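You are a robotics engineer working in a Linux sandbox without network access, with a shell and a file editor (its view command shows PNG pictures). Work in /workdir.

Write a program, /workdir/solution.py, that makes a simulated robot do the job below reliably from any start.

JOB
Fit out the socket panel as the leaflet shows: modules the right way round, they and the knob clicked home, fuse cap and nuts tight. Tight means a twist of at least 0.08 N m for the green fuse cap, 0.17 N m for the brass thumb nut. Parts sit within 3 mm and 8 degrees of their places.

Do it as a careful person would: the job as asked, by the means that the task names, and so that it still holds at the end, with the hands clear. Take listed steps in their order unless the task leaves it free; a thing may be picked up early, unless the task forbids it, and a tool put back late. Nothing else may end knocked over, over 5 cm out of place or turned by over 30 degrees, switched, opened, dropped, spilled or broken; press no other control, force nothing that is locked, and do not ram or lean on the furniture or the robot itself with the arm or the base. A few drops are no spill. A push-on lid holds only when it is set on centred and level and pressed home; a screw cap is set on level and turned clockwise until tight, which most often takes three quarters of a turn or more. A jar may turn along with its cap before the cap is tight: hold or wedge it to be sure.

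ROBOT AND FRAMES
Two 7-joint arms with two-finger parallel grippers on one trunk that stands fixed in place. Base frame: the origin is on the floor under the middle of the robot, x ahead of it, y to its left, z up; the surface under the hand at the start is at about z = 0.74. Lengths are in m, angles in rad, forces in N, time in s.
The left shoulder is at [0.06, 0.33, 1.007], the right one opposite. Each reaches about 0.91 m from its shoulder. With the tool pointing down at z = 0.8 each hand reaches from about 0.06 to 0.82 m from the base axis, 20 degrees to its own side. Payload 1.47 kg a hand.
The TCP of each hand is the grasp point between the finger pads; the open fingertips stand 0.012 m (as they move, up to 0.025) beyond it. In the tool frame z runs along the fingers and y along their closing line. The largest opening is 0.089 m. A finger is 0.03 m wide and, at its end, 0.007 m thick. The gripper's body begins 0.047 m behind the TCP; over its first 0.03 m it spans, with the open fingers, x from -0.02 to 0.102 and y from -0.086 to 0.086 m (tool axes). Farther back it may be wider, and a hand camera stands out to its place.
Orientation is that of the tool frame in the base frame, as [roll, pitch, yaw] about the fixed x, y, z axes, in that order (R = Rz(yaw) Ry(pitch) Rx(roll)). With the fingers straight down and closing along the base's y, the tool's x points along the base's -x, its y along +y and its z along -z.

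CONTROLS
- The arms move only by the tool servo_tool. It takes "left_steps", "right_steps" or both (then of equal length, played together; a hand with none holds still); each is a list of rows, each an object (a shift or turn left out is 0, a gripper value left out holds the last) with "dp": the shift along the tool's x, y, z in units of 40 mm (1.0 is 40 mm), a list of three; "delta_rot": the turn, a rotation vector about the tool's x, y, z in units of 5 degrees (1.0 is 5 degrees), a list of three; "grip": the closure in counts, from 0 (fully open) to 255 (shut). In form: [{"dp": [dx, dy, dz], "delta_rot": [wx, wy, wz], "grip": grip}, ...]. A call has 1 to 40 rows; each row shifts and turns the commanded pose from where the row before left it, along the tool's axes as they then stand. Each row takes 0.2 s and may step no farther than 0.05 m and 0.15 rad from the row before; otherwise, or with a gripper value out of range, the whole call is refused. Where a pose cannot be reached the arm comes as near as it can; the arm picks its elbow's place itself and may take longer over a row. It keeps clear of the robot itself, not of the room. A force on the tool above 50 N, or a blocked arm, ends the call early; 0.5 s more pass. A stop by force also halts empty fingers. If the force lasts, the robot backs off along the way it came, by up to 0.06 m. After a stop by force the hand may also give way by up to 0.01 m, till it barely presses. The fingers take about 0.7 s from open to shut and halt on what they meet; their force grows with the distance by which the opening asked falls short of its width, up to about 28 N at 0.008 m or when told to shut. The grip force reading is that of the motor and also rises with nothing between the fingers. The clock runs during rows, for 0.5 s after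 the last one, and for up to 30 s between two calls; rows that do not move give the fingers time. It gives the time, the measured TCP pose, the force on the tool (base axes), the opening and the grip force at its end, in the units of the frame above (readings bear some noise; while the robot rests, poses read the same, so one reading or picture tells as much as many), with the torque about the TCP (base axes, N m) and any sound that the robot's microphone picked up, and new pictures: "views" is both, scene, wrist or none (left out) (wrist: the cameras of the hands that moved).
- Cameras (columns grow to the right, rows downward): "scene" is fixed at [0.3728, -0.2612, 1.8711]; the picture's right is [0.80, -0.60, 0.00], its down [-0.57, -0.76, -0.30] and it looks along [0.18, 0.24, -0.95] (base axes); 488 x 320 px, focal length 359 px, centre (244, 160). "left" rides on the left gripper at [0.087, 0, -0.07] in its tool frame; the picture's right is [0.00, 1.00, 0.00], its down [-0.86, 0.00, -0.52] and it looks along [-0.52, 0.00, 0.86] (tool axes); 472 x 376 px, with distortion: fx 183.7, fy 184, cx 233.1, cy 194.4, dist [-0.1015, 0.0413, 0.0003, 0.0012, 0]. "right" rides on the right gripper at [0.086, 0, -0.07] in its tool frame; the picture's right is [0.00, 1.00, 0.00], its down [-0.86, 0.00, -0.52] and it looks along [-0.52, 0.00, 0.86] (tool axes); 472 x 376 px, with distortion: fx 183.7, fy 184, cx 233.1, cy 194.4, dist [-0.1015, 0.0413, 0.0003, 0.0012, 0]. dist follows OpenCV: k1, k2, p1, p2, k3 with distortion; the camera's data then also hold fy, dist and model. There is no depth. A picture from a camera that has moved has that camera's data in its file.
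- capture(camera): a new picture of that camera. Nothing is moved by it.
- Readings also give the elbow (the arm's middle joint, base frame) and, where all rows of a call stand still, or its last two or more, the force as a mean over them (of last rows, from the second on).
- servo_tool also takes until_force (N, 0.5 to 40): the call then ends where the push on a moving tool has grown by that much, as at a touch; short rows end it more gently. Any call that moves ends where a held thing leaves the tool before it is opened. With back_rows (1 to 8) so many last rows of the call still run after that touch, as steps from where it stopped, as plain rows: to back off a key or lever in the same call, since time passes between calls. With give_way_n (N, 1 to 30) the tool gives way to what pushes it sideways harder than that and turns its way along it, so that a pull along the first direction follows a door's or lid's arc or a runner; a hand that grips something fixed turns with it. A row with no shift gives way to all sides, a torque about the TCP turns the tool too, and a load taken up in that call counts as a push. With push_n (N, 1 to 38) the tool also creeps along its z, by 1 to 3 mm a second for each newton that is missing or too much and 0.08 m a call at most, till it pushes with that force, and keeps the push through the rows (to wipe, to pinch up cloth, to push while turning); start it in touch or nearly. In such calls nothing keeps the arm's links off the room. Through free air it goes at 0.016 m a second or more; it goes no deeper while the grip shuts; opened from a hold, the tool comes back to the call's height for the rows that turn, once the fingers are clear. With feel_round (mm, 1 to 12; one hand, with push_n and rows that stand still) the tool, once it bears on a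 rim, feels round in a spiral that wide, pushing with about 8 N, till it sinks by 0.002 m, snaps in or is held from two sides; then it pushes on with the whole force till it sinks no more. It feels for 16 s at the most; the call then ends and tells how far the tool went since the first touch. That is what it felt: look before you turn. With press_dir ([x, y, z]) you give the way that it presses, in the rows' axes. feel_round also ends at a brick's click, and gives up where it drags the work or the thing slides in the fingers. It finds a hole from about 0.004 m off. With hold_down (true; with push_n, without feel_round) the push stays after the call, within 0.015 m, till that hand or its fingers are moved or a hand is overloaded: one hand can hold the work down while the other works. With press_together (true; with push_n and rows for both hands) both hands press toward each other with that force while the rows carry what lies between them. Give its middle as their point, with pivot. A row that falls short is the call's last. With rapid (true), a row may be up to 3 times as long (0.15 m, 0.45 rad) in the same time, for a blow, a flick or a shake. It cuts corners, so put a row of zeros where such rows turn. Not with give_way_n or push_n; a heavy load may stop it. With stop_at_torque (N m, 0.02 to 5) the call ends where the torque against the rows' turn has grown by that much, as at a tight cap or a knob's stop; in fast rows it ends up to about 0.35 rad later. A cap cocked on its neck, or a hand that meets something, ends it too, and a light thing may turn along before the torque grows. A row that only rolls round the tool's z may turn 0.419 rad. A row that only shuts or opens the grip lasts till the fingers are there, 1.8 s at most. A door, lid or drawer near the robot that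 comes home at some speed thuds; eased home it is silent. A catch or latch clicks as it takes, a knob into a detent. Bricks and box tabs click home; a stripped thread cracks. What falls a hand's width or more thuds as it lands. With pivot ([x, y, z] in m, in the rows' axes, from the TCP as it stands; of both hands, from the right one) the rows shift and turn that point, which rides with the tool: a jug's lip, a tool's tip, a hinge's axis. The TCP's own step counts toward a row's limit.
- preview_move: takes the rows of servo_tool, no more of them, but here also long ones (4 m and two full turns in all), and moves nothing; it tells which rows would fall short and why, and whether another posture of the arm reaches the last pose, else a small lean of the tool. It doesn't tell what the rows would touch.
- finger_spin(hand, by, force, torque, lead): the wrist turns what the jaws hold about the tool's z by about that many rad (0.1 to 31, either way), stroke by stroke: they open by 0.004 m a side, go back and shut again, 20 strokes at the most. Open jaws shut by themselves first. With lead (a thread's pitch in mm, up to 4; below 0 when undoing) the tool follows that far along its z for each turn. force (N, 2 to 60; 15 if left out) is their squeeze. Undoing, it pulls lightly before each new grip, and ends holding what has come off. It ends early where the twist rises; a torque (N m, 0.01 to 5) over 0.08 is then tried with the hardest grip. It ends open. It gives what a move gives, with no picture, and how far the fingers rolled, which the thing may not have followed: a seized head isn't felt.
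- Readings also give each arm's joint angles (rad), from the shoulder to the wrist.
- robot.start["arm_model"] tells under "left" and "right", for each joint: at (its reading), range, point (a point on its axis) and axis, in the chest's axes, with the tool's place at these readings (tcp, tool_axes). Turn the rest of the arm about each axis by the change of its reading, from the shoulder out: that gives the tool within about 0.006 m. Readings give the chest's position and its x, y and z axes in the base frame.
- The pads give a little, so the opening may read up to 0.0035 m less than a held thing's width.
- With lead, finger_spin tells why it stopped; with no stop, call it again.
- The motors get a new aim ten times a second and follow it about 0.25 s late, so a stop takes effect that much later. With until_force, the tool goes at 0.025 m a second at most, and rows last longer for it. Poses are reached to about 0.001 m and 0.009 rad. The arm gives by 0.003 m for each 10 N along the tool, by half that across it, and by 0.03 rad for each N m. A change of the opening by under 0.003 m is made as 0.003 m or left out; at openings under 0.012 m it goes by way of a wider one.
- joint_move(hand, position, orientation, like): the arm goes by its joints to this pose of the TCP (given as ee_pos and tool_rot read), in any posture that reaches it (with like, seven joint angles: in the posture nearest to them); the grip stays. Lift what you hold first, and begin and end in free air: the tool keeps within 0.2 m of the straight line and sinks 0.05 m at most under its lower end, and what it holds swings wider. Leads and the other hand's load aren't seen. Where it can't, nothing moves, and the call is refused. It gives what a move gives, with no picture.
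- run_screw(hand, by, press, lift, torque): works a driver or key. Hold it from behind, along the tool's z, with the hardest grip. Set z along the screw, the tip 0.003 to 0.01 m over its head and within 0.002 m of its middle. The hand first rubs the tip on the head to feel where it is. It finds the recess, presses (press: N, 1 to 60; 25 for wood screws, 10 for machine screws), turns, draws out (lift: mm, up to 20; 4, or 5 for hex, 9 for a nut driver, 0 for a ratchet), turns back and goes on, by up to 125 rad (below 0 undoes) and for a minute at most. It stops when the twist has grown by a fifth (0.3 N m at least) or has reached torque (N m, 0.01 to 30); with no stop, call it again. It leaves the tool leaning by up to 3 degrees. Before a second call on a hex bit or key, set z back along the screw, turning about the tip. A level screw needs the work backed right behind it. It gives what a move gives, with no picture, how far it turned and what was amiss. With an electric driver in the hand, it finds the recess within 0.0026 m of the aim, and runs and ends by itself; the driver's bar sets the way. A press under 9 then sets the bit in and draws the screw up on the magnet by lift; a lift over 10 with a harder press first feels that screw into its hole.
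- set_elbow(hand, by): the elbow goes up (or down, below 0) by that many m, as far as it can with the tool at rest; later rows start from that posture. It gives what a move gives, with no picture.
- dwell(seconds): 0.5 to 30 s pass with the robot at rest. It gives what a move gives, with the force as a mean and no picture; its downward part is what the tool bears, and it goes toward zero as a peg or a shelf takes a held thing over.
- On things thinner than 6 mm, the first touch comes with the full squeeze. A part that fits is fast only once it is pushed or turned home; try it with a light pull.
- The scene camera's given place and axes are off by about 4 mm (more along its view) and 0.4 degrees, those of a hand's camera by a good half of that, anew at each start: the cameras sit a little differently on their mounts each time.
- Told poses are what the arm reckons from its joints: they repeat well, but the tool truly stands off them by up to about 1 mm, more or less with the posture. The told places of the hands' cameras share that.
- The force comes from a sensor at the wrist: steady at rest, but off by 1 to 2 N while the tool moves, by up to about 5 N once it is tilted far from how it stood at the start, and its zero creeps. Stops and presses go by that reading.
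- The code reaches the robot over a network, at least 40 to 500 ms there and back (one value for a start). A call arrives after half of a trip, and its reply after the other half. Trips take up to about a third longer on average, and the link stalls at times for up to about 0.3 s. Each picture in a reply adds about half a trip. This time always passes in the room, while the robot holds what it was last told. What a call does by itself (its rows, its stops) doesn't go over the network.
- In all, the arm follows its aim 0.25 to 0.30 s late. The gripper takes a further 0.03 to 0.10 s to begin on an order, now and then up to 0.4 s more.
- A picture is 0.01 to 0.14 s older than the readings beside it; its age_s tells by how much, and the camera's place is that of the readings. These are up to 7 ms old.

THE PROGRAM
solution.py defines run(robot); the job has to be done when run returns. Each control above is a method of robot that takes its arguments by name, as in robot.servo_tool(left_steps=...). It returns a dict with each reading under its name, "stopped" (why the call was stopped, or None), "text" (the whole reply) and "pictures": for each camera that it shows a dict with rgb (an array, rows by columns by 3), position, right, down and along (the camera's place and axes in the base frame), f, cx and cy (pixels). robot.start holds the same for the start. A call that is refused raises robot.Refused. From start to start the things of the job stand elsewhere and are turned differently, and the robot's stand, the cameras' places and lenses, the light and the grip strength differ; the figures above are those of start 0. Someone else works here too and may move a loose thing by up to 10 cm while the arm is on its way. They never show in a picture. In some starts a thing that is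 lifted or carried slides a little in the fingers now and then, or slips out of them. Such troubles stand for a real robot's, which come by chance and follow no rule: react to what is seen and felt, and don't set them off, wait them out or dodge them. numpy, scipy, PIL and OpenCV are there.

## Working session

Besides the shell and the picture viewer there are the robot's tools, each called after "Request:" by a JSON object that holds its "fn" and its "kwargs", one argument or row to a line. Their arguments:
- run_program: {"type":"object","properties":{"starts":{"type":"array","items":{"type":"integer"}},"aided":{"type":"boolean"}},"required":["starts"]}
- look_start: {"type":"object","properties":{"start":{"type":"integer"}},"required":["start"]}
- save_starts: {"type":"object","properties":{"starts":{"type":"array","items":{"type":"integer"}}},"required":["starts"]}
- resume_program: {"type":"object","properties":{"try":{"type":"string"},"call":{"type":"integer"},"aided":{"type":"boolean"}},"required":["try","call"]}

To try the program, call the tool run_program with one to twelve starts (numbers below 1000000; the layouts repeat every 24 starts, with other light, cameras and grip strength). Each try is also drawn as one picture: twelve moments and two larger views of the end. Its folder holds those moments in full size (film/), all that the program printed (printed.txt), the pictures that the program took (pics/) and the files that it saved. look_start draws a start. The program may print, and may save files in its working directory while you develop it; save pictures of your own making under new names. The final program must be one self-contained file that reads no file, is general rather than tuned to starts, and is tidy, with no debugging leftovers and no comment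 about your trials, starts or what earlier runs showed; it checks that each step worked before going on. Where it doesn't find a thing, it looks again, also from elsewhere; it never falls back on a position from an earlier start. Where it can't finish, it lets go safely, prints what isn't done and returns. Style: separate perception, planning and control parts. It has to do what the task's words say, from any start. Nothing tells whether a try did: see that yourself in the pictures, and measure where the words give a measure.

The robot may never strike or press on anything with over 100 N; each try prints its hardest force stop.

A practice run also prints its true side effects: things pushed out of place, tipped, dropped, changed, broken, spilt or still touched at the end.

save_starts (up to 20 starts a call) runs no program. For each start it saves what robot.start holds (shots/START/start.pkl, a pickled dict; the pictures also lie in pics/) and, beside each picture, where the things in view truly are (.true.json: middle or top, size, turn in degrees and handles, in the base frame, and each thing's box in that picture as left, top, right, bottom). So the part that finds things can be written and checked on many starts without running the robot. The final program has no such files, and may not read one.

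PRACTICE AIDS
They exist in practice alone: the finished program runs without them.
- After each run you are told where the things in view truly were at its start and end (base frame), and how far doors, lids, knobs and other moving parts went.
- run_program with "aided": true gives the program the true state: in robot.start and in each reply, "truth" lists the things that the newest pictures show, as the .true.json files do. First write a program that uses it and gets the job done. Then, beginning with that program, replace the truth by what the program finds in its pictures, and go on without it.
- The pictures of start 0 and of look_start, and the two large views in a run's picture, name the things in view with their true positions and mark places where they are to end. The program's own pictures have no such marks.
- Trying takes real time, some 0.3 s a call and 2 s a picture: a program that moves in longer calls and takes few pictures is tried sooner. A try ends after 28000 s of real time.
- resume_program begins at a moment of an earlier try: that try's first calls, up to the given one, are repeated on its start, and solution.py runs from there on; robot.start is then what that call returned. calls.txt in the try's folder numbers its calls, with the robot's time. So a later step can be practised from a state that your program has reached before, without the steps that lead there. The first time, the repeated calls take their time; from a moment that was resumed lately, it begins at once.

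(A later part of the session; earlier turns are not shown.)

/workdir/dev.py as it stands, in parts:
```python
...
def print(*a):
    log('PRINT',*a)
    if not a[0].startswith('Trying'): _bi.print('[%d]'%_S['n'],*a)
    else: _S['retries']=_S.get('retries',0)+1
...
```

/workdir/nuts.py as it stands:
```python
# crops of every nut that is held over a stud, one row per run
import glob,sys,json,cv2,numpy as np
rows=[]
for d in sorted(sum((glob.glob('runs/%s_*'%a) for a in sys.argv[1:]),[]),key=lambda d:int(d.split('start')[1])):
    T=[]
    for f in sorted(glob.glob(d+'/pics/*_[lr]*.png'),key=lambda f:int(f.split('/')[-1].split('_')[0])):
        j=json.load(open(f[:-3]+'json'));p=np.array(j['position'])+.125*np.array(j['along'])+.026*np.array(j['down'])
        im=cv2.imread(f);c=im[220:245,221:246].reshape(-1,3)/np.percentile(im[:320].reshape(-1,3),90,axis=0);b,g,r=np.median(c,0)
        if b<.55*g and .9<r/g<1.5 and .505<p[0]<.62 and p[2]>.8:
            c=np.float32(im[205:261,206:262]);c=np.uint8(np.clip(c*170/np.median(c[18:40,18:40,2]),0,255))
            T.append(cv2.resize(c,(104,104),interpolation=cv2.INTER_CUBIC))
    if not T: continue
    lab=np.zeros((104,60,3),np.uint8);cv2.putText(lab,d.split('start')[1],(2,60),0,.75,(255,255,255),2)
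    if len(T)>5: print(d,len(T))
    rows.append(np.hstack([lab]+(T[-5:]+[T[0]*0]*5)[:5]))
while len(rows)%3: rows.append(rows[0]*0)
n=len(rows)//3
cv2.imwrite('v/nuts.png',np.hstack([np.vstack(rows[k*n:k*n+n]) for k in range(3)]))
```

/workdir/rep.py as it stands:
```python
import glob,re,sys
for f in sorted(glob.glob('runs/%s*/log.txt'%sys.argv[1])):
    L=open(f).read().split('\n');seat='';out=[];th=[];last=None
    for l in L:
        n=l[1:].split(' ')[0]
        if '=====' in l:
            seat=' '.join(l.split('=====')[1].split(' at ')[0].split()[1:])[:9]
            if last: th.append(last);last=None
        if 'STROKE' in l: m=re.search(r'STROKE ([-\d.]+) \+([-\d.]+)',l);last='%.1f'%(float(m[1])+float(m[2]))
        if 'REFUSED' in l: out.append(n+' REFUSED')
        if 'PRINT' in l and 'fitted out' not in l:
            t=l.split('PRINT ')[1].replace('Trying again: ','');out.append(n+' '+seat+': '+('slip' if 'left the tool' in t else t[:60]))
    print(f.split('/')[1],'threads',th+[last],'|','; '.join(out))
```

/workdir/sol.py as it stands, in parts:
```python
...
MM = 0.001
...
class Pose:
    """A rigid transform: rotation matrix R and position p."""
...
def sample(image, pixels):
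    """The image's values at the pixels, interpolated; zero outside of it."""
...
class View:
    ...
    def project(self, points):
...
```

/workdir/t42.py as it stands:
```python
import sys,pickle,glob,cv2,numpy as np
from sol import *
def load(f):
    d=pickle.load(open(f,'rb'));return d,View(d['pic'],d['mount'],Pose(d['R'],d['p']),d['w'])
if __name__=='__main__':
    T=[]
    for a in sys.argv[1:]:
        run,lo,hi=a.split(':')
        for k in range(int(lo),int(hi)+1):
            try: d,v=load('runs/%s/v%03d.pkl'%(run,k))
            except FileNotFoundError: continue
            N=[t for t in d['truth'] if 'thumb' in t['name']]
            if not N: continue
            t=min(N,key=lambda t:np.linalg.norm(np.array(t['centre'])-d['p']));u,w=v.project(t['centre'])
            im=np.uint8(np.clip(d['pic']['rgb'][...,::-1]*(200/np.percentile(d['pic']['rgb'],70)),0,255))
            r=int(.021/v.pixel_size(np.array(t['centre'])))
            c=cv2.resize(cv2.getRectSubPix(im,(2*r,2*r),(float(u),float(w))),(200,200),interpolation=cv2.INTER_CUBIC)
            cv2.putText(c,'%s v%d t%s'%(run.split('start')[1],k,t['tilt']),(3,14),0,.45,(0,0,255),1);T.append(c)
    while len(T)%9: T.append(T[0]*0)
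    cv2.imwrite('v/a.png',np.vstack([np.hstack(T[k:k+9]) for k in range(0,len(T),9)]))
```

```bash
cd /workdir; python3 rep.py 039 | cut -c1-900; python3 nuts.py 039; cat ends.py lg.sh
```

```text
039_start31 threads ['18.8', '38.3', '38.1', '38.1', '38.2'] | 209 white swi: slip; 373 pilot lig: the fingers did not close on the pilot light as planned.; 581 narrow pl: slip; 596 narrow pl: the fingers met something on their way to the narrow plate.; 603 narrow pl: the fingers met something on their way to the narrow plate.; 609 narrow pl: the fingers met something on their way to the narrow plate.; 615 narrow pl: the fingers met something on their way to the narrow plate.; 621 narrow pl: the fingers met something on their way to the narrow plate.; 627 narrow pl: the fingers met something on their way to the narrow plate.; 633 narrow pl: the fingers met something on their way to the narrow plate.; 639 narrow pl: the fingers met something on their way to the narrow plate.; 645 narrow pl: the fingers met something on their way to the narrow plate.; 651 narrow pl: the fingers met somethi
039_start32 threads ['18.7', '38.0', '38.3', '38.0', '38.5'] | 398 pilot lig: slip; 421 pilot lig: slip; 807 thumb nut: slip; 808 thumb nut: slip; 863 thumb nut: slip; 882 thumb nut: slip; 883 thumb nut: slip
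039_start36 threads ['18.8', '38.0', '38.1', '38.2', '38.2'] | 271 white swi: slip; 379 pilot lig: slip; 380 pilot lig: slip; 577 narrow pl: the narrow plate is not where it was.; 602 narrow pl: the fingers did not close on the narrow plate as planned.
039_start38 threads ['18.8', '38.2', '38.4', '38.2', '38.1'] | 640 thumb nut: slip; 641 thumb nut: slip; 712 thumb nut: there is no clear way for the right arm.
039_start50 threads ['18.8', '38.2', '38.1', '38.2', '38.1'] | 90 socket: slip; 260 white swi: slip
039_start75 threads ['18.8', '38.2', '37.8', '38.2', '37.9'] | 
039_start88 threads ['18.8', '38.0', '38.3', '38.2', '38.1'] | 174 white swi: slip; 412 pilot lig: slip; 710 thumb nut: slip
039_start90 threads ['18.7', '37.8', '37.8', '38.1', '38.1'] | 540 thumb nut: slip; 561 thumb nut: slip; 593 thumb nut: slip
import glob, sys, cv2, numpy as np
tiles=[]
for d in sorted(glob.glob('runs/%s_*'%sys.argv[1]), key=lambda d:int(d.split('start')[1])):
    im=cv2.imread(sorted(glob.glob(d+'/film/*.png'))[-1])
    h,w=im.shape[:2]
    c=cv2.resize(im[int(.27*h):int(.99*h), int(.33*w):int(.80*w)],(480,480),interpolation=cv2.INTER_CUBIC)
    c=np.uint8(np.clip(c*(190/np.median(c)),0,255))
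    cv2.putText(c,d.split('_')[1],(5,20),0,.6,(0,0,255),2); tiles.append(c)
while len(tiles)%4: tiles.append(tiles[0]*0)
cv2.imwrite('v/ends_%s.png'%sys.argv[1],np.vstack([np.hstack(tiles[k:k+4]) for k in range(0,len(tiles),4)]))
#!/bin/bash
# lg.sh run [from to] : condensed log
awk -v a=${2:-0} -v b=${3:-99999} '{n=substr($1,2)+0} n>=a && n<=b' runs/$1/log.txt | sed "s/stopped in row \([0-9]*\) ([a-z]* hand)/row\1/; s/.press_dir.: \[[^]]*\], //; s/  */ /g; s/\[ /[/g; s/TRUE-err/T/; s/.hardest press[^']*., //; s/.stops so far[^']*.,* *//; s/servo //; s/^\[\([0-9]*\) [0-9]*s\]/\1/; s/'//g; s/until_force/uf/; s/give_way_n/gw/" | if [ -z "$Q" ]; then sed "s/ q \[[^]]*\]//"; else cat; fi | if [ -z "$ALL" ]; then grep -v "TRIM\|^[0-9]* [lr] [0-9]* p .*w[0-9.]* *$\|^[0-9]* joint . 0 p .*w[0-9.]* *$"; else cat; fi
```

View /workdir/v/nuts.png

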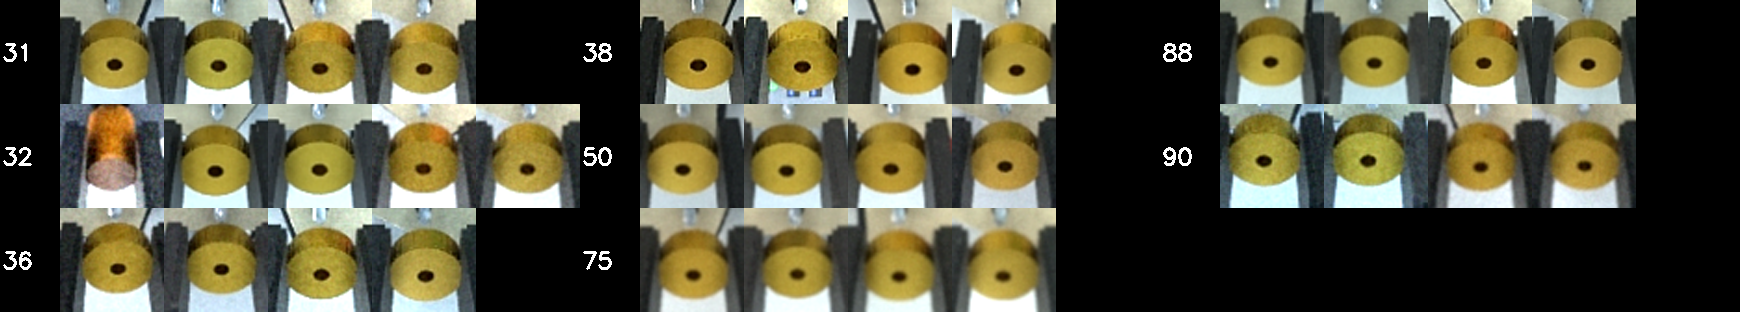

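```bash
cd /workdir && ./lg.sh 039_start31 578 612 | cut -c1-210; echo ...; ./lg.sh 039_start31 612 740 | grep -E "PLAN|PRINT|SEARCH" | cut -c1-130; echo; grep -n "=====" runs/039_start38/log.txt | sed -n 8,9p; python3 ends.py 039
```

```text
581 joint l 0 p [608. 20.1 862.3] F [-0.3 0. -0.1] w0.0 [stopped (left hand): the held thing left the tool]
581 PRINT Trying again: the left arm was stopped (left hand): the held thing left the tool.
585 view 76 left
587 view 77 left
591 view 78 right
591 SEARCHED narrow plate [(0.71, , array([668. , 25.6, 756. ]), T [-1. -0.4 -0. ] yaw -90.0 tilt 180 foot 0.752)]
591 PLAN right (668.0 22.7 778.4 tw90 ln8) w46/55 -> (528.5 17.1 796.4 tw90 ln8) SEATS 0.49
594 view 79 right
594 AGAIN True 0.84/0.41 d[-0.1 0.1 -0. ] r[-0.0, 0.0, -0.02] T [-1.1 -0.3 -0. ] yaw -90.0 tilt 180 foot 0.752
596 r 3 {uf: 5} p [668.3 22.7 784. ] F [0. -1. 0.1] w55.7 [row3: TOUCH]
596 PRINT Trying again: the fingers met something on their way to the narrow plate.
597 PLAN left (667.9 25.7 776.6 tw270 ln0) w46/55 -> (528.5 20.0 794.6 tw-90 ln-0) SEATS 1.07
601 view 80 left
601 AGAIN True 0.75/0.62 d[0.4 -0.1 -0. ] r[-0.0, 0.0, 0.07] T [-0.7 -0.5 -0. ] yaw -90.0 tilt 180 foot 0.752
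603 l 3 {uf: 5} p [668.6 26.2 783.9] F [-0.8 0.6 0.7] w55.3 [row3: TOUCH]
603 PRINT Trying again: the fingers met something on their way to the narrow plate.
604 PLAN right (668.3 22.6 778.4 tw90 ln8) w46/55 -> (528.5 17.1 796.4 tw90 ln8) SEATS 1.09
607 view 81 right
607 AGAIN True 0.84/0.43 d[-0.4 0.1 -0. ] r[-0.0, 0.0, -0.08] T [-1.1 -0.4 -0. ] yaw -90.0 tilt 180 foot 0.752
609 r 3 {uf: 5} p [668.1 23.3 784. ] F [-0.5 -1.3 -0.1] w55.7 [row3: TOUCH]
609 PRINT Trying again: the fingers met something on their way to the narrow plate.
610 PLAN left (667.9 25.6 776.6 tw270 ln0) w46/55 -> (528.5 20.0 794.6 tw-90 ln-0) SEATS 1.67
...
615 PRINT Trying again: the fingers met something on their way to the narrow plate.
616 PLAN right (668.2 22.6 778.4 tw90 ln8) w46/55 -> (528.5 17.1 796.4 tw90 ln8) SEATS 1.69
621 PRINT Trying again: the fingers met something on their way to the narrow plate.
622 PLAN left (667.9 25.7 776.6 tw270 ln0) w46/55 -> (528.5 20.0 794.6 tw-90 ln-0) SEATS 2.27
627 PRINT Trying again: the fingers met something on their way to the narrow plate.
628 PLAN right (668.3 22.7 778.4 tw90 ln8) w46/55 -> (528.5 17.1 796.4 tw90 ln8) SEATS 2.29
633 PRINT Trying again: the fingers met something on their way to the narrow plate.
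634 PLAN left (667.9 25.8 776.6 tw270 ln0) w46/55 -> (528.5 20.0 794.6 tw-90 ln-0) SEATS 2.87
639 PRINT Trying again: the fingers met something on their way to the narrow plate.
640 PLAN right (668.4 22.4 778.4 tw90 ln8) w46/55 -> (528.5 17.1 796.4 tw90 ln8) SEATS 2.89
645 PRINT Trying again: the fingers met something on their way to the narrow plate.
646 PLAN left (668.0 25.8 776.6 tw270 ln0) w46/55 -> (528.5 20.0 794.6 tw-90 ln-0) SEATS 3.47
651 PRINT Trying again: the fingers met something on their way to the narrow plate.
652 PLAN right (668.3 22.5 778.4 tw90 ln8) w46/55 -> (528.5 17.1 796.4 tw90 ln8) SEATS 3.49
658 PRINT Trying again: the fingers met something on their way to the narrow plate.
659 PLAN left (668.0 25.6 780.7 tw270 ln25) w46/55 -> (402.0 0.2 768.7 tw-90 ln25) relay 3.27
678 PLAN right (402.7 -0.6 764.6 tw90 ln-0) w46/60 -> (528.5 20.0 794.6 tw90 ln0) SEATS 0.03
699 PLAN left (766.0 15.3 782.0 tw2 ln20) w13/27 -> (696.4 12.7 782.0 tw0 ln20) relay 1.25
715 PLAN left (697.3 15.1 777.1 tw-90 ln8) w56/70 -> (595.5 22.8 795.1 tw-90 ln8) SEATS 0.40
735 PLAN right (772.6 -242.5 769.0 tw13 ln10) w25/39 -> (399.5 -2.5 769.0 tw45 ln10) relay 1.07

283:[192 317s] ===== the white switch at -28 mm in the narrow row real 423
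373:[257 420s] ===== the white switch at 28 mm in the narrow row real 516
```

View /workdir/v/ends_039.png

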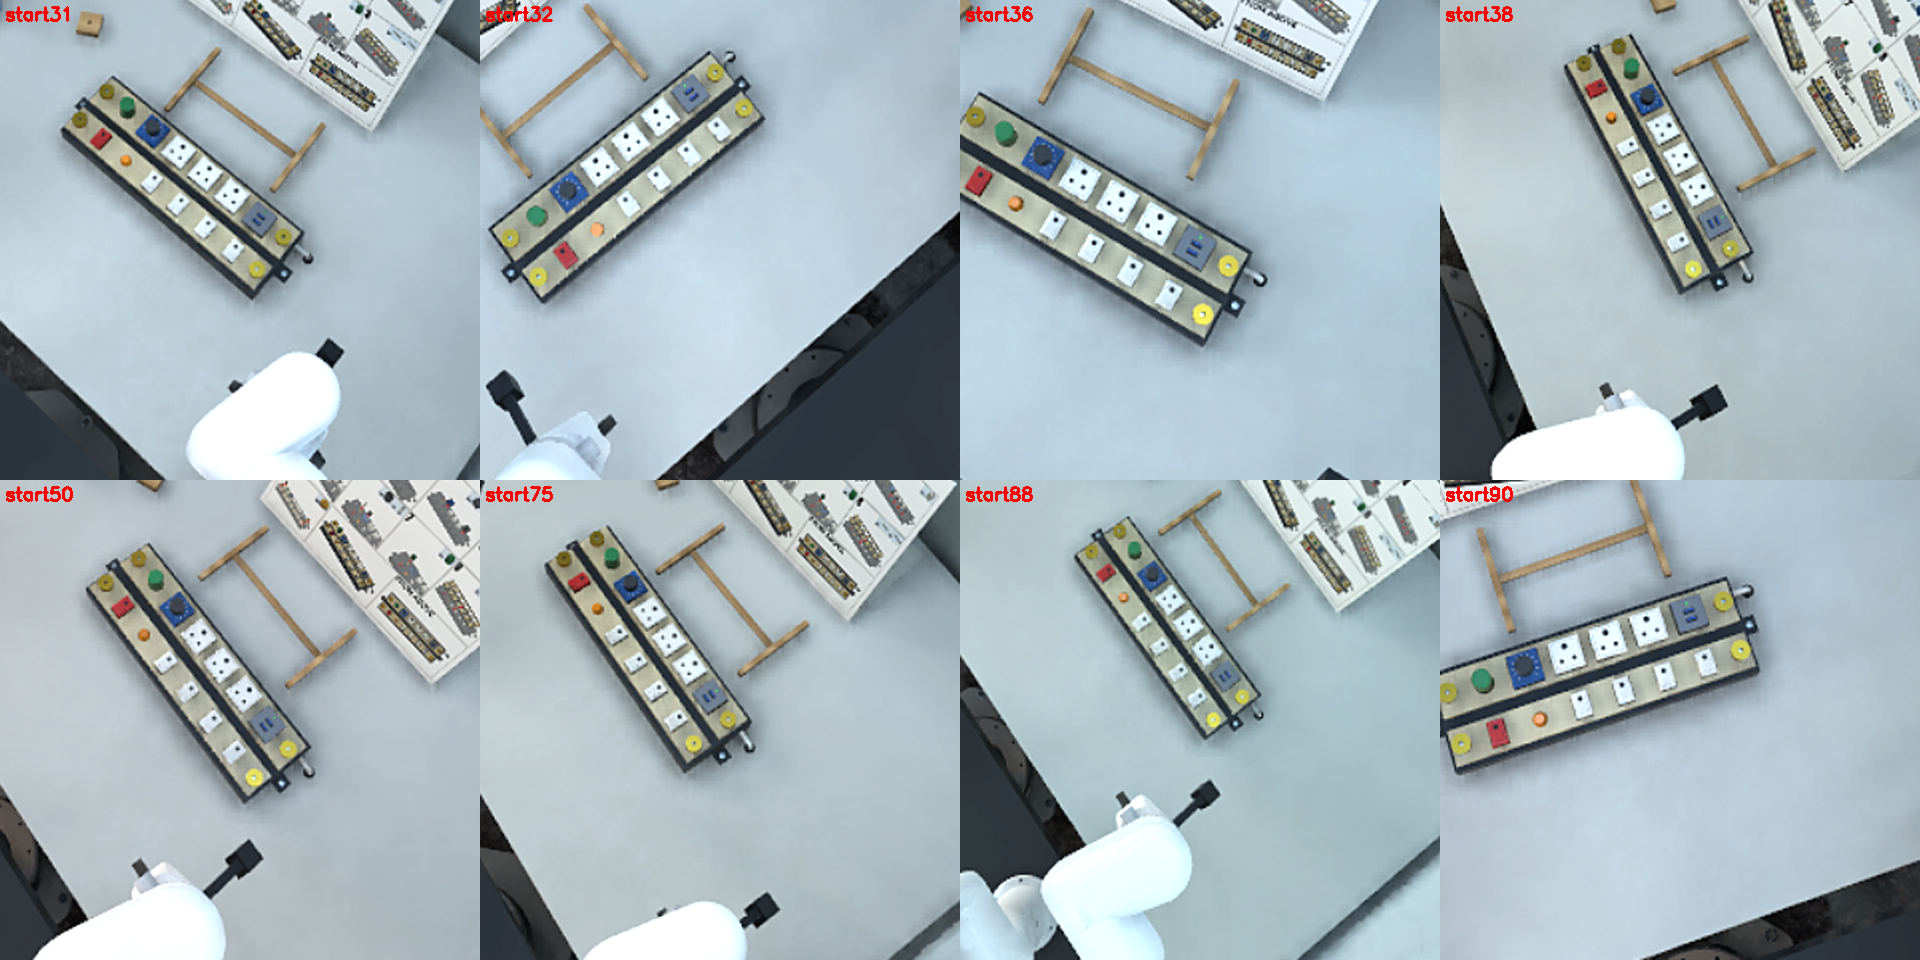

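```bash
cd /workdir; grep -l "tilt 1[78]" runs/0[23]*/log.txt | while read f; do grep -E "SEARCHED (narrow|wide) plate.*tilt 1[0-9][0-9]" $f | sed "s#^#$f #" | cut -c1-170; done; cat > t49.py <<'E'
import sys,cv2,numpy as np
from sol import *
from t42 import load
rows=[]
for k in (74,75,76,77,78,79,80):
    d,v=load('runs/039_start31/v%03d.pkl'%k)
    e=d if any(n=='narrow plate' for n,_,_ in d['loose']) else load('runs/039_start31/v080.pkl')[0]
    P=[Pose(R,p) for n,R,p in e['loose'] if n=='narrow plate'][0]
    x,y=np.mgrid[-30:30:.25,-215:215:.25]
    pts=P(np.dstack([x,y,x*0+8])*MM)
    im=np.uint8(np.clip(sample(np.float32(d['pic']['rgb'][...,::-1]),v.project(pts))*(180/np.percentile(d['pic']['rgb'],70)),0,255)).copy()
    cv2.putText(im,str(k),(3,14),0,.5,(0,0,255),1);rows.append(im)
cv2.imwrite('v/a.png',np.vstack(rows[1:6]))
E
python3 t49.py
```

```text
runs/039_start31/log.txt [591 1122s] SEARCHED narrow plate  [('0.71', '', array([668. ,  25.6, 756. ]), 'TRUE-err [-1.  -0.4 -0. ] yaw -90.0 tilt 180 foot 0.752')]
```

View /workdir/v/a.png

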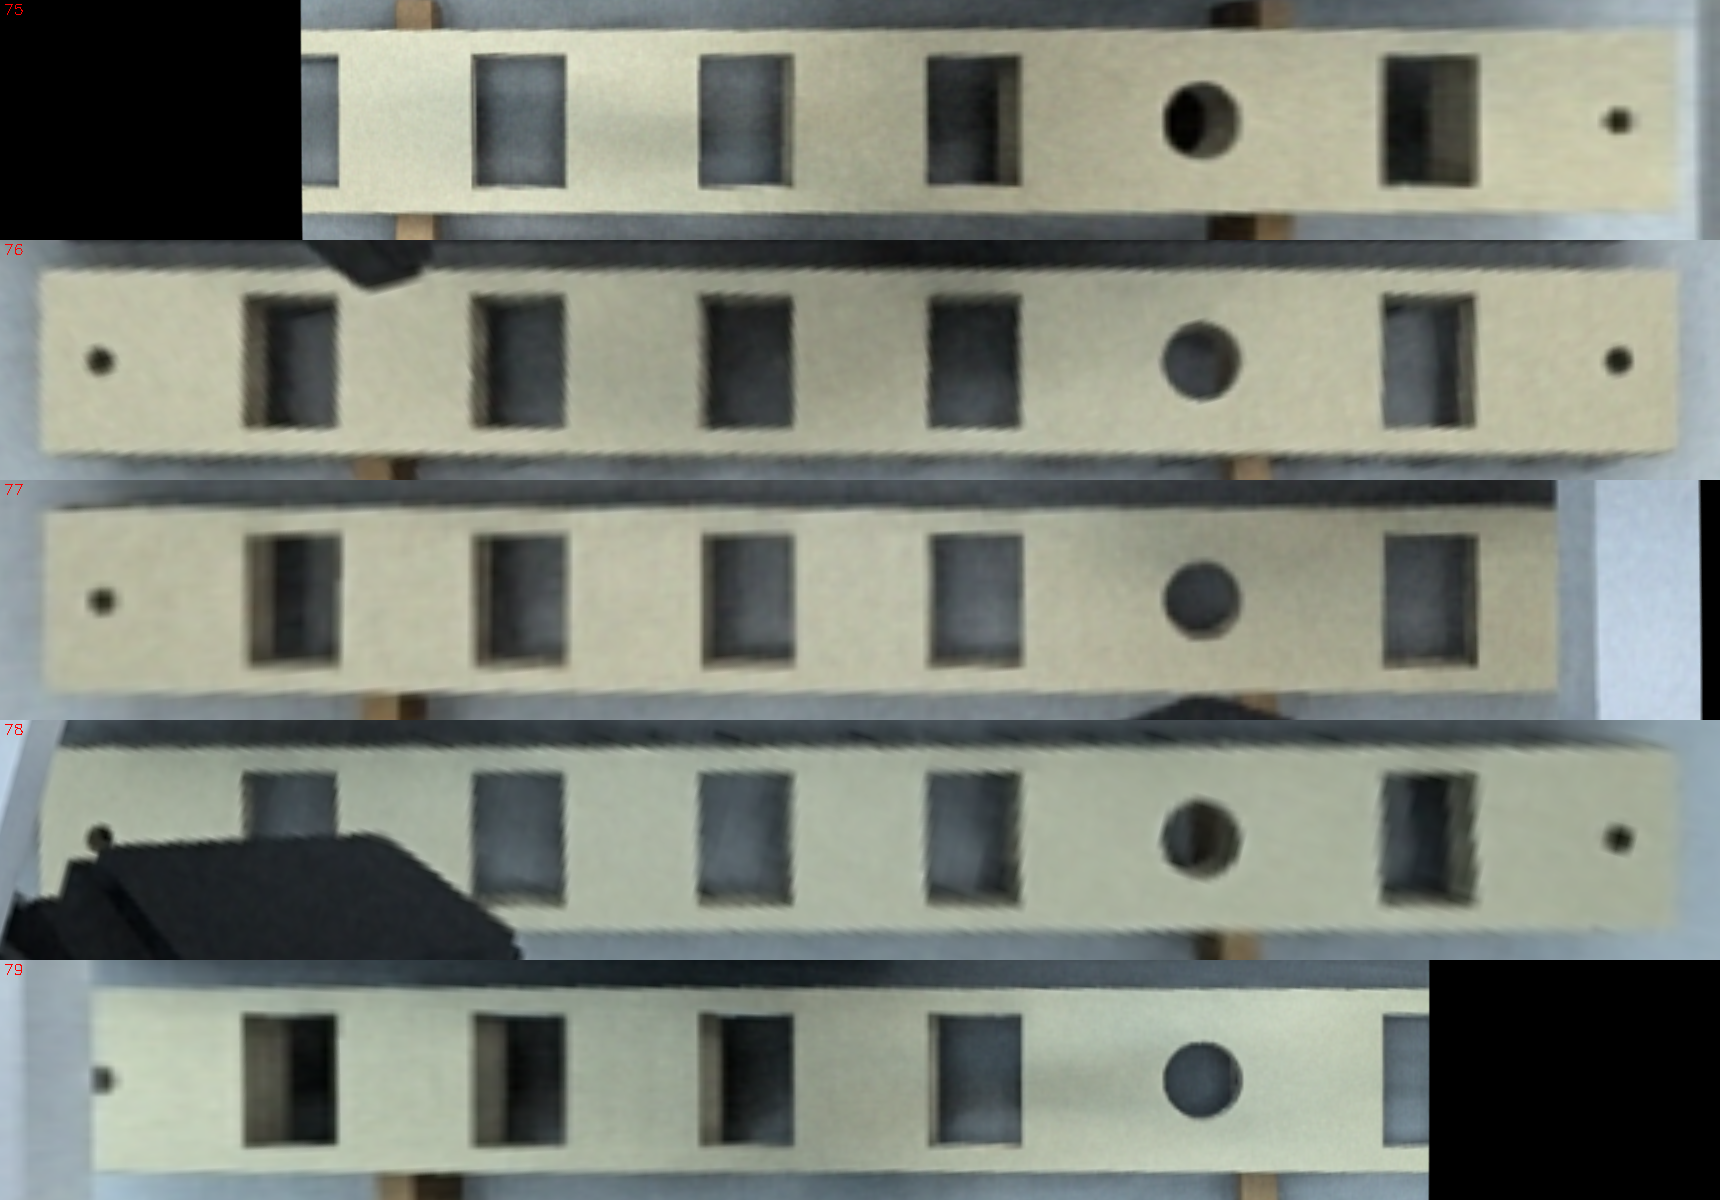

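```bash
cd /workdir; ./lg.sh 039_start38 246 257 | cut -c1-200; echo; ./lg.sh 039_start38 184 192 | cut -c1-200; echo; ./lg.sh 039_start38 700 730 | grep -E "PLAN|PRINT|SEARCH" | cut -c1-200; echo; ./lg.sh 039_start36 560 612 | cut -c1-220; python3 - <<'E'
import pickle,glob
last=None
for f in sorted(glob.glob('/workdir/runs/039_start38/v*.pkl')):
    d=pickle.load(open(f,'rb'))
    for t in d['truth']:
        if 'white switch' in t['name'] and abs(t['centre'][1]+.008)<.005 and abs(t['centre'][0]-.529)<.005:
            s=(t['centre'],t['tilt'],t['foot_top_z'])
            if s!=last: print(f[-8:],d['done'],s)
            last=s
E
```

```text
250 view 33 right
250 HELD 0.49 tool d [-0.3 -0. 0. ] r [-0. -0. 0.] T [-0.7 -0.1 0.7] yaw -91.0 tilt 0 foot 0.786
250 PANEL [-0.1 -0.3 -0. ] 0.02
252 r 12 {uf: 4} p [528.8 -8.7 813.1] F [-0.5 -0.1 0.6] w22.1 [row5: TOUCH]
252 OFFERED d[-0.2 0.1 14.6] r[0.09, 0.06, -0.23]
253 r 5 {push_n: 10, feel_round: 4} p [528.4 -8.6 799.7] F [-1.7 0.7 9.4] w22.1 [the right went: [-0.0001, 0.0001, -0.0082]]
254 r 8 {push_n: 1, gw: 1} p [528.2 -8.5 799.7] F [0.6 0.8 1.1] w22.1 [heard: snap]
255 r 8 {push_n: 1, gw: 1} p [528.1 -8.5 799.7] F [0.6 0.2 0.4] w22.1 
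257 ===== the white switch at 28 mm in the narrow row real 516
257 PLAN left (503.0 384.9 770.0 tw-60 ln-18) w32/46 -> (351.5 -23.5 765.6 tw240 ln72) relay 1.58

185 view 27 left
185 HELD 0.53 tool d [0.1 0. -0. ] r [-0. -0. 0.] T [-0.9 0. 0.2] yaw -90.0 tilt 0 foot 0.786
185 PANEL [0.6 0.4 -0. ] 0.03
187 l 13 {uf: 4} p [528.9 -64.6 813.7] F [-0.5 -0.5 0.2] w22.1 [row6: TOUCH]
187 OFFERED d[0.3 0.4 14.9] r[-0.09, 0.0, -0.0]
188 l 5 {push_n: 10, feel_round: 4} p [527.9 -64.7 808.1] F [-0.4 -0.5 1.1] w22.1 [the left went: [-0.0009, -0.0002, -0.0055], row5: SANK]
189 l 13 {push_n: 38, gw: 2} p [528. -65.1 797.9] F [-0.9 -0.2 36.4] w22.1 [heard: snap]
190 l 8 {push_n: 1, gw: 1} p [527.9 -65.1 797.9] F [3.4 -2.9 0.7] w22.1 
192 ===== the white switch at -28 mm in the narrow row real 423
192 PLAN left (576.0 311.3 769.3 tw77 ln10) w32/46 -> (399.8 1.3 769.3 tw-30 ln10) relay 2.23

704 PLAN right (884.2 -186.0 769.3 tw30 ln50) w25/39 -> (378.7 -11.6 769.3 tw120 ln50) relay 24.83
712 PRINT Trying again: there is no clear way for the right arm.
729 SEARCHED thumb nut [(0.41, , array([840.5, -293.6, 746.5]), ), (0.58, , array([372.7, 39.6, 746.5]), )]

561 l 29 {stop_at_torque: 0.12} p [595.8 163. 816.6] F [2.2 0.4 0.3] Tz -0.15 G 28.0 w24.7 [row29: the torque grew by the amount asked]
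561 STROKE 15.74 +2.98 True
563 l 29 {stop_at_torque: 0.12} p [595.8 163.1 816.8] F [1.6 1.7 0.8] Tz -0.15 G 28.2 w24.7 [row4: the torque grew by the amount asked]
563 STROKE 18.72 +0.06 True
565 ===== the narrow plate at 0 mm in the narrow row real 1000
565 PLAN left (703.4 46.6 778.4 tw-87 ln8) w46/60 -> (528.7 22.8 796.4 tw-90 ln8) SEATS 0.09
568 view 75 left
568 AGAIN False 0.10/0.31 d[0. 0. 0.] r[0.0, 0.0, 0.0] 
571 view 76 left
573 view 77 left
577 view 78 right
577 SEARCHED narrow plate [(0.60, P, array([722.6, 45.8, 759.8]), T [-0.4 -0.2 -0.2] yaw -79.0 tilt 6 foot 0.751)]
577 PRINT Trying again: the narrow plate is not where it was.
581 view 79 left
583 view 80 left
586 view 81 right
586 SEARCHED narrow plate [(0.61, P, array([722.6, 46.1, 759.6]), T [-0.4 0.1 -0.4] yaw -79.0 tilt 6 foot 0.751)]
586 PLAN left (722.4 47.0 791.3 tw-78 ln30) w50/64 askew -> None relay 0.91
591 l 3 {uf: 5} p [722.6 47.2 791.2] F [0.4 0. -0.8] w65.0 
597 view 82 left
599 view 83 left
602 view 84 right
602 SEARCHED narrow plate [(0.68, , array([698.2, 40.3, 756. ]), T [-0.8 0.3 -0. ] yaw -78.0 tilt 0 foot 0.752)]
602 PRINT Trying again: the fingers did not close on the narrow plate as planned.
603 PLAN left (698.2 40.3 776.6 tw102 ln0) w46/60 -> (528.7 19.9 794.6 tw90 ln-0) SEATS 0.16
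607 view 85 left
607 AGAIN True 0.79/0.36 d[0.1 0.1 -0. ] r[-0.0, -0.0, -0.03] T [-0.7 0.4 -0. ] yaw -78.0 tilt 0 foot 0.752
609 l 3 {uf: 5} p [698.3 39.8 776.2] F [0.5 0.5 0.3] w60.0 
v033.pkl 7 ([0.528, -0.008, 0.803], 0, [0.786, 0.821])
v034.pkl 8 ([0.529, -0.008, 0.773], 0, [0.755, 0.79])
```

```bash
cd /workdir && python3 - <<'E'
import pickle,glob
for run in sorted(glob.glob('/workdir/runs/039_*')):
  last={}
  for f in sorted(glob.glob(run+'/v*.pkl')):
    d=pickle.load(open(f,'rb'))
    for t in d['truth']:
        if 'plate' in t['name'] and d['done']<14:
            s=(t['centre'],t['yaw'],t['tilt'])
            if t['name'] in last and s!=last[t['name']]: print(run[-7:],f[-8:],d['done'],t['name'],last[t['name']],s)
            last[t['name']]=s
E
./lg.sh 039_start36 372 440 | cut -c1-180 | grep -v "view"
```

```text
start36 v035.pkl 6 narrow cover plate ([0.704, 0.044, 0.756], -87.0, 0) ([0.723, 0.046, 0.76], -79.0, 6)
start36 v035.pkl 6 wide cover plate ([0.784, 0.048, 0.756], -87.0, 0) ([0.784, 0.049, 0.756], -87.0, 0)
378 HELD 0.56 tool d [-0.1 0.2 0. ] r [-0. 0. -0.] T [0. 1. 0.3] yaw 75.0 tilt 1 foot 0.769
379 l 6 {uf: 5} p [347.9 20.6 778.1] F [1.2 0.7 -1.3] w0.0 [row6: the held thing left the tool]
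379 PRINT Trying again: the left arm was row6: the held thing left the tool.
380 l 2 p [348.4 20.7 804.8] F [1.3 0.5 -2.2] w0.0 [row2: the held thing left the tool]
380 PRINT Trying again: the left arm was row2: the held thing left the tool.
391 SEARCHED pilot light [(0.51, , array([348.9, 20.2, 749. ]), T [-0.1 -0.8 0. ] yaw 163.0 tilt 90 foot 0.739)]
394 AGAIN True 0.64/0.62 d[0.3 0.3 -0. ] r[-0.0, 0.0, -0.18] T [0.2 -0.5 -0. ] yaw 163.0 tilt 90 foot 0.739
394 ORIENT True [0.3 1. -0. ] [-1. 0.3 0. ]
394 PLAN left (351.9 29.1 770.3 tw73 ln-18) w18/32 -> (347.7 60.5 765.6 tw255 ln72) relay 1.29
398 AGAIN True 0.59/0.80 d[-0. 0.4 -0. ] r[0.0, -0.0, 0.07] T [0.1 -0.2 -0. ] yaw 163.0 tilt 90 foot 0.739
400 l 6 {uf: 5} p [351.5 29.4 770.3] F [0.2 0.4 -0.3] w31.5 
412 HELD 0.58 tool d [-0. 0.2 0. ] r [-0. 0. -0.] T [-0.2 0.2 -0.1] yaw -97.0 tilt 0 foot 0.771
413 l 6 {uf: 5} p [347.9 60.8 773.5] F [1.4 0.6 -2. ] w17.9 
414 l 8 {uf: 3} p [347.9 60.3 766.2] F [1.5 0.4 -1.7] w17.9 [row7: TOUCH]
416 PLAN left (342.3 39.9 783.9 tw-45 ln0) w18/32 -> (528.7 105.4 797.9 tw-30 ln0) SEATS 0.01
421 AGAIN True 0.59/0.78 d[0.2 -0.3 -0. ] r[0.0, 0.0, 0.0] T [-0.6 0.6 0.5] yaw -97.0 tilt 0 foot 0.74
423 l 6 {uf: 5} p [342.9 39.5 784.1] F [0. 0.5 0.3] w32.7 
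431 HELD 0.47 tool d [0.2 -0. 0. ] r [-0. -0. -0.] T [0.1 -0.3 0.5] yaw -82.0 tilt 0 foot 0.786
431 PANEL [0.2 0.5 -0. ] -0.04
433 l 12 {uf: 4} p [529.2 105.9 808.8] F [0.4 0.3 0.3] w17.9 [row7: TOUCH]
433 OFFERED d[0.2 0.1 10.6] r[-0.03, -0.12, 0.21]
434 l 13 {push_n: 38, gw: 2} p [530.8 104.7 795.1] F [-1.4 2. 38. ] w17.5 [heard: snap]
435 l 8 {push_n: 1, gw: 1} p [529.5 105.2 795.2] F [3.4 -1.1 0.1] w17.5 
437 ===== the red switch at 142 mm in the narrow row real 783
437 PLAN left (655.3 348.9 784.3 tw-13 ln-0) w22/36 -> (528.7 162.4 798.3 tw0 ln-0) SEATS 0.02
440 AGAIN True 0.68/0.80 d[0.2 0.4 -0. ] r[-0.0, -0.0, -0.92] T [-0.5 0.3 0.5] yaw -104.0 tilt 0 foot 0.74
```

```bash
cd /workdir && ALL=1 ./lg.sh 039_start36 255 312 | grep -v TRIM | cut -c1-170
```

```text
255 r 3 p [529.4 -65.4 819. ] F [-0.2 -0.5 0. ] w22.0 
256 r 13 {uf: 4} p [529.4 -65.1 814.2] F [-0.4 -0.3 0.3] w22.0 [row6: TOUCH]
256 OFFERED d[0.1 0.5 15.3] r[-0.02, 0.23, 0.1]
257 r 5 {push_n: 10, feel_round: 4} p [528.4 -65.5 803.9] F [0.3 0.6 0.8] w22.0 [the right went: [-0.0012, -0.0006, -0.0105], row5: SANK]
258 r 13 {push_n: 38, gw: 2} p [528.4 -65.5 798.3] F [-0.8 -0.6 37.1] w22.0 [heard: snap]
259 r 8 {push_n: 1, gw: 1} p [528.2 -65.6 798.3] F [2.6 1.1 1.8] w22.0 
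260 r 1 p [527. -66.1 797.3] F [0.4 0. 0.5] w28.9 
261 r 3 p [526.6 -66.7 843. ] F [-0.3 -0.2 0.1] w28.9 
261 ===== the white switch at -28 mm in the narrow row real 517
261 PLAN left (480.9 353.3 784.3 tw18 ln-0) w22/36 -> (528.8 -8.6 798.3 tw0 ln-0) SEATS 0.02
262 joint r 0 p [330.1 -330.4 999.5] F [0.2 -0.4 0.3] w28.9 
263 l 1 p [329.7 329.8 1000.4] F [0. 0.4 0.1] w36.1 
264 joint l 0 p [480.6 353. 829.1] F [-0.3 0.3 0.2] w36.1 
265 view 41 left
265 AGAIN True 0.49/0.38 d[0.6 0.3 0. ] r[0.0, -0.0, -2.65] T [0.4 0.7 0.5] yaw -73.0 tilt 0 foot 0.74
266 l 2 p [481.6 353.4 805.8] F [0.1 0.3 0.1] w36.1 
267 l 6 {uf: 5} p [481.9 353.5 784.5] F [0.2 0.3 0.2] w36.1 
268 l 1 p [481.8 353.5 784.6] F [-0.1 0.3 0.6] w22.0 
269 l 2 p [480.8 353.6 814.9] F [0. 0.3 0.1] w22.0 
270 l 1 p [481.8 353.2 829.6] F [-0.1 0.2 0.3] w22.0 
271 joint l 0 p [452.8 286.4 829.6] F [0.3 0.6 0.3] w0.0 [stopped (left hand): the held thing left the tool]
271 PRINT Trying again: the left arm was stopped (left hand): the held thing left the tool.
272 l 2 p [452.9 287.1 860.1] F [0.2 0.6 0.1] w0.0 
273 l 1 p [453.1 286.9 860.1] F [0.1 0.6 0.3] w88.9 
274 joint l 0 p [505.6 301.4 903.4] F [0. 0.7 0.3] w88.9 
275 view 42 left
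276 joint l 0 p [450.4 298.2 912.5] F [0.3 0.9 0.9] w88.9 
277 view 43 left
278 joint l 0 p [450.9 320.6 910.1] F [0.4 0. -0.8] w88.9 
279 view 44 left
279 SEARCHED white switch [(0.55, , array([599.7, 348. , 755.5]), T [-0.3 0. 0.5] yaw -111.0 tilt 0 foot 0.74), (0.58, , array([451.5, 313.2, 751. ]), TRUE-err [0.9 -3.7 
280 joint l 0 p [455.5 297.1 819.1] F [0.2 0.8 0.7] w88.9 
281 view 45 left
281 AGAIN True 0.54/0.77 d[-0.4 0.8 -0. ] r[-0.0, -0.0, 1.18] T [0.8 -2.9 -0. ] yaw 103.0 tilt 90 foot 0.74
281 ORIENT False [-1. -0.2 0. ] [-0.2 1. -0. ]
282 joint l 0 p [452.6 316.3 819.9] F [0.1 0.2 0.2] w88.9 
283 view 46 left
283 AGAIN True 0.45/0.72 d[0.1 -0.4 0. ] r[0.0, -0.0, 1.19] T [-1.3 -2.1 0. ] yaw 103.0 tilt 90 foot 0.74
283 ORIENT False [-0.2 1. -0. ] [-1. -0.2 -0. ]
284 joint l 0 p [453. 329.8 818. ] F [-0.1 0.2 -0.4] w88.9 
285 view 47 left
285 AGAIN True 0.68/0.88 d[0.2 -0.8 0. ] r[0.0, 0.0, -0.16] T [0.4 -0.5 0. ] yaw 103.0 tilt 90 foot 0.74
285 ORIENT True [-0.2 1. 0. ] [1. 0.2 0. ]
285 PLAN left (449.5 322.4 770.0 tw103 ln-18) w32/46 -> (347.2 18.4 765.6 tw255 ln72) relay 1.33
286 l 1 p [453. 329.7 818.1] F [0. 0.2 -0.4] w45.6 
287 joint l 0 p [449.8 322.5 814.8] F [0. 0. -0.5] w45.6 
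288 view 48 left
288 AGAIN True 0.72/0.93 d[-0. 0.4 -0. ] r[0.0, 0.0, 0.28] T [0.3 -0.2 0. ] yaw 103.0 tilt 90 foot 0.74
289 l 2 p [449.3 322.3 795.1] F [0. 0.2 -0.2] w45.6 
290 l 7 {uf: 5} p [449. 322.3 770. ] F [0.1 0. -0.4] w45.6 
291 l 1 p [448.9 322.3 770.1] F [-0.1 0. -0.1] w31.9 
292 l 2 p [449.4 322.5 801. ] F [-0.1 -0.2 -0.3] w31.9 
293 l 1 p [449.1 323.3 814.1] F [-0.2 0. -0.2] w31.9 
294 joint l 0 p [439.3 258.2 819.3] F [0.1 0.1 -0.5] w31.9 
294 POSTURE-DIFF [16. -3. -0. 148. 19. 37. 20.]
295 joint l 0 p [410.2 200. 821.6] F [-0.1 0.5 -0.2] w31.9 
296 joint l 0 p [381.5 142.2 823.4] F [-0.1 0.4 -0.1] w31.9 
297 joint l 0 p [357. 82.2 823.1] F [0.1 0.5 0.2] w31.9 
297 POSTURE-DIFF [47. 5. 0. 138. -0. 37. -58.]
298 joint l 0 p [347.5 18.3 823.4] F [0.1 0.3 0.3] w31.9 
299 joint l 0 p [347. 18.2 829.5] F [0.6 0.9 0. ] w31.9 
300 joint l 0 p [347.1 18.5 830. ] F [0.9 1.1 -0.5] w31.9 
301 joint l 0 p [347.6 18.5 823.4] F [1.1 0.7 -1.6] w31.9 
302 joint l 0 p [347.7 18.4 810.7] F [1.2 0.3 -2.3] w31.9 
303 l 2 p [347.1 18.5 795.6] F [1.2 0.3 -1.9] w31.9 
304 view 49 left
304 HELD 0.43 tool d [0.7 0. 0. ] r [0. 0. -0.] T [0. -0.1 0.5] yaw 75.0 tilt 0 foot 0.771
305 l 6 {uf: 5} p [347.3 18.4 772.5] F [1.4 0.5 -2. ] w31.9 
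306 l 7 {uf: 3} p [347.2 18.3 766.7] F [1.4 0.6 -1.6] w31.9 [row5: TOUCH]
307 l 1 p [347.1 18.2 766.7] F [1.3 0.4 -1.8] w44.1 
308 l 3 p [347.2 19.3 812.6] F [1.2 0.4 -2. ] w44.1 
308 PLAN right (342.1 -0.3 784.1 tw75 ln-0) w32/46 -> (528.8 -8.6 798.1 tw-90 ln0) SEATS 0.06
309 joint l 0 p [329.8 329.6 1000. ] F [0.3 0.4 0.3] w44.1 
310 r 1 p [330.7 -329.9 999.7] F [0. 0.2 0.3] w46.0 
311 joint r 0 p [342.5 -1. 829.2] F [-0.2 0.1 0.4] w46.0 
312 view 50 right
312 AGAIN True 0.55/0.66 d[-0.1 -0.2 -0. ] r[-0.0, -0.0, 0.04] T [-0. -0.5 0.4] yaw 76.0 tilt 0 foot 0.74
```

```bash
cd /workdir && python3 - <<'E'
import pickle,glob
print([(k,[t['yaw'] for t in pickle.load(open('/workdir/runs/039_start36/v%03d.pkl'%k,'rb'))['truth'] if 'narrow' in t['name']]) for k in range(0,36)])
E
ALL=1 ./lg.sh 039_start36 0 220 | grep -E "view (1[4-9]|2|3)|=====|PLAN|heard|PRINT" | grep -v snap | cut -c1-130
```

```text
[(0, [-87.0]), (1, [-87.0]), (2, [-87.0]), (3, [-87.0]), (4, [-87.0]), (5, [-87.0]), (6, [-87.0]), (7, [-87.0]), (8, [-87.0]), (9, [-87.0]), (10, [-87.0]), (11, [-87.0]), (12, [-87.0]), (13, [-87.0]), (14, [-87.0]), (15, [-87.0]), (16, [-87.0]), (17, [-87.0]), (18, [-87.0]), (19, [-87.0]), (20, [-87.0]), (21, [-87.0]), (22, [-87.0]), (23, [-87.0]), (24, [-87.0]), (25, [-87.0]), (26, [-87.0]), (27, [-87.0]), (28, [-87.0]), (29, [-87.0]), (30, [-87.0]), (31, [-87.0]), (32, [-87.0]), (33, [-87.0]), (34, [-87.0]), (35, [-79.0])]
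11 view 2 left
13 view 3 left
34 ===== the socket at 28 mm in the wide row real 155
34 PLAN right (447.7 -198.4 783.1 tw-5 ln0) w42/56 -> (595.7 48.5 797.1 tw0 ln-0) SEATS 0.04
37 view 14 right
49 view 15 right
55 ===== the socket at -28 mm in the wide row real 200
55 PLAN right (580.5 -278.6 783.1 tw94 ln-0) w42/56 -> (595.8 -8.5 797.1 tw90 ln0) SEATS 0.07
58 view 16 right
72 view 17 right
79 ===== the socket at -86 mm in the wide row real 242
79 PLAN right (490.1 -339.4 783.1 tw99 ln-0) w42/56 -> (595.8 -65.5 797.1 tw90 ln0) SEATS 0.06
82 view 18 right
95 view 19 right
101 ===== the charger at -142 mm in the wide row real 267
101 PLAN right (616.6 -357.4 783.1 tw66 ln-0) w42/56 -> (595.8 -122.5 797.1 tw90 ln0) SEATS 0.05
104 view 20 right
115 view 21 right
121 ===== the timer at 86 mm in the wide row real 297
121 PLAN right (689.2 -291.3 783.1 tw112 ln-0) w42/56 -> (595.7 105.5 797.1 tw90 ln-0) SEATS 0.11
124 view 22 right
140 view 23 right
147 ===== the white switch at -142 mm in the narrow row real 342
147 PLAN left (576.3 289.6 784.3 tw2 ln-0) w22/36 -> (528.8 -122.6 798.3 tw0 ln-0) SEATS 0.04
151 view 24 left
166 view 25 left
174 ===== the white switch at -86 mm in the narrow row real 401
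177 view 26 left
180 view 27 left
182 view 28 left
184 view 29 left
188 view 30 left
192 view 31 left
194 view 32 left
196 view 33 left
196 PLAN left (633.8 253.0 767.1 tw268 ln-0) w32/46 -> (402.2 -0.0 767.1 tw-45 ln-0) relay 2.46
199 view 34 left
213 view 35 left
220 view 36 left
220 PLAN left (409.6 -7.9 770.0 tw-45 ln-18) w32/46 -> (347.2 18.4 765.6 tw255 ln72) relay 1.27
```

```bash
cd /workdir && ALL=1 ./lg.sh 039_start36 196 207 | cut -c1-170; cat src/17_hand.py; python3 - <<'E'
import pickle,cv2,numpy as np
T=[pickle.load(open('/workdir/runs/039_start36/v%03d.pkl'%k,'rb'))['pic']['rgb'][...,::-1] for k in (31,34)]
cv2.imwrite('/workdir/v/a.png',cv2.resize(np.hstack(T),None,fx=1.6,fy=1.6,interpolation=cv2.INTER_CUBIC))
E
```

```text
196 view 33 left
196 AGAIN True 0.58/0.63 d[0.1 -0.3 -0. ] r[-0.0, 0.0, 0.39] T [-0. -0.2 0. ] yaw -92.0 tilt 90 foot 0.74
196 ORIENT False [-0. -1. 0.] [1. -0. 0.]
196 PLAN left (633.8 253.0 767.1 tw268 ln-0) w32/46 -> (402.2 -0.0 767.1 tw-45 ln-0) relay 2.46
197 l 1 p [632.5 236.7 817.7] F [-0.3 0.8 0.7] w46.0 
198 joint l 0 p [633.6 252.6 811.8] F [-0.2 0.4 0.5] w46.0 
198 TRIM d[-0.2 -0.4 -0.3] r[-0.06, -0.2, 0.13] -> d[-0.2 -0.4 -0.3] r[-0.06, -0.2, 0.13]
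199 view 34 left
199 AGAIN True 0.58/0.79 d[-0. -0.1 -0. ] r[-0.0, 0.0, 0.17] T [-0.2 0. 0. ] yaw -92.0 tilt 90 foot 0.74
200 l 2 p [633.1 253.2 791.2] F [-0.2 0.3 0.5] w46.0 
200 TRIM d[-0.7 0.2 -0.4] r[-0.0, -0.09, 0.08] -> d[-0.7 0.2 -0.4] r[-0.0, -0.09, 0.08]
201 l 7 {uf: 5} p [633.6 253.2 767.4] F [-0.1 1.1 1.8] w46.0 
202 l 1 p [633.7 252.9 768.5] F [-0.9 1. 3. ] w31.9 
203 l 2 p [633.7 252.2 796.7] F [0. 0.2 -0.5] w31.9 
204 l 2 p [633.6 252.6 817.9] F [-0.2 0.4 0.2] w31.9 
205 joint l 0 p [575.1 289.5 814.2] F [0.1 0.4 0.5] w31.9 
206 joint l 0 p [509.7 294.9 813.8] F [0.1 0.5 0. ] w31.9 
207 joint l 0 p [447.5 263.5 813.5] F [0.1 0.6 0.1] w31.9 


FULL_OPENING = 0.0887


def fingertip(opening):
    """How far the fingertips stand beyond the TCP at this opening."""
    return float(np.interp(opening / MM, [0, 10, 30, 40, 51, 61, 75, 89],
                           [24.5, 25.4, 25.3, 24.3, 23.0, 21.4, 17.4, 12.4])) * MM


def made_once_per(step):
    """Makes a function of the opening that is worked out once for each whole step of it."""
    def decorate(function):
        known = cache(function)
        return lambda opening: known(round(opening / step) * step)

    return decorate


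@made_once_per(0.5 * MM)
def finger_solids(opening):
    """The fingers and their links in the tool's frame."""
    gap, tip, solids = opening / 2 / MM, fingertip(opening) / MM, []
    for side in (-1, 1):
        link = [rectangle(32, 20, tip - 42, 0, side * (gap + 10)), rectangle(40, 50, -47, 0, side * 40)]
        solids += [block(30, 7, tip - 18, tip, 0, side * (gap + 3.5)),
                   block(30, 14, tip - 42, tip - 18, 0, side * (gap + 7)), Solid(np.vstack(link))]
    return solids


@made_once_per(MM)
def finger_points(opening):
    solids = finger_solids(opening)
    edges = Shape(solids[0:2] + solids[3:5], spacing=5 * MM)
    return np.vstack([edges.points, edges.corners, solids[2].corners, solids[5].corners])


HAND_BODY = surface_points([block(44, 172, -77, -47), block(48, 56, -100, -47, 82), block(80, 130, -150, -77),
                            cylinder(100, -300, -150)], 22 * MM)
```

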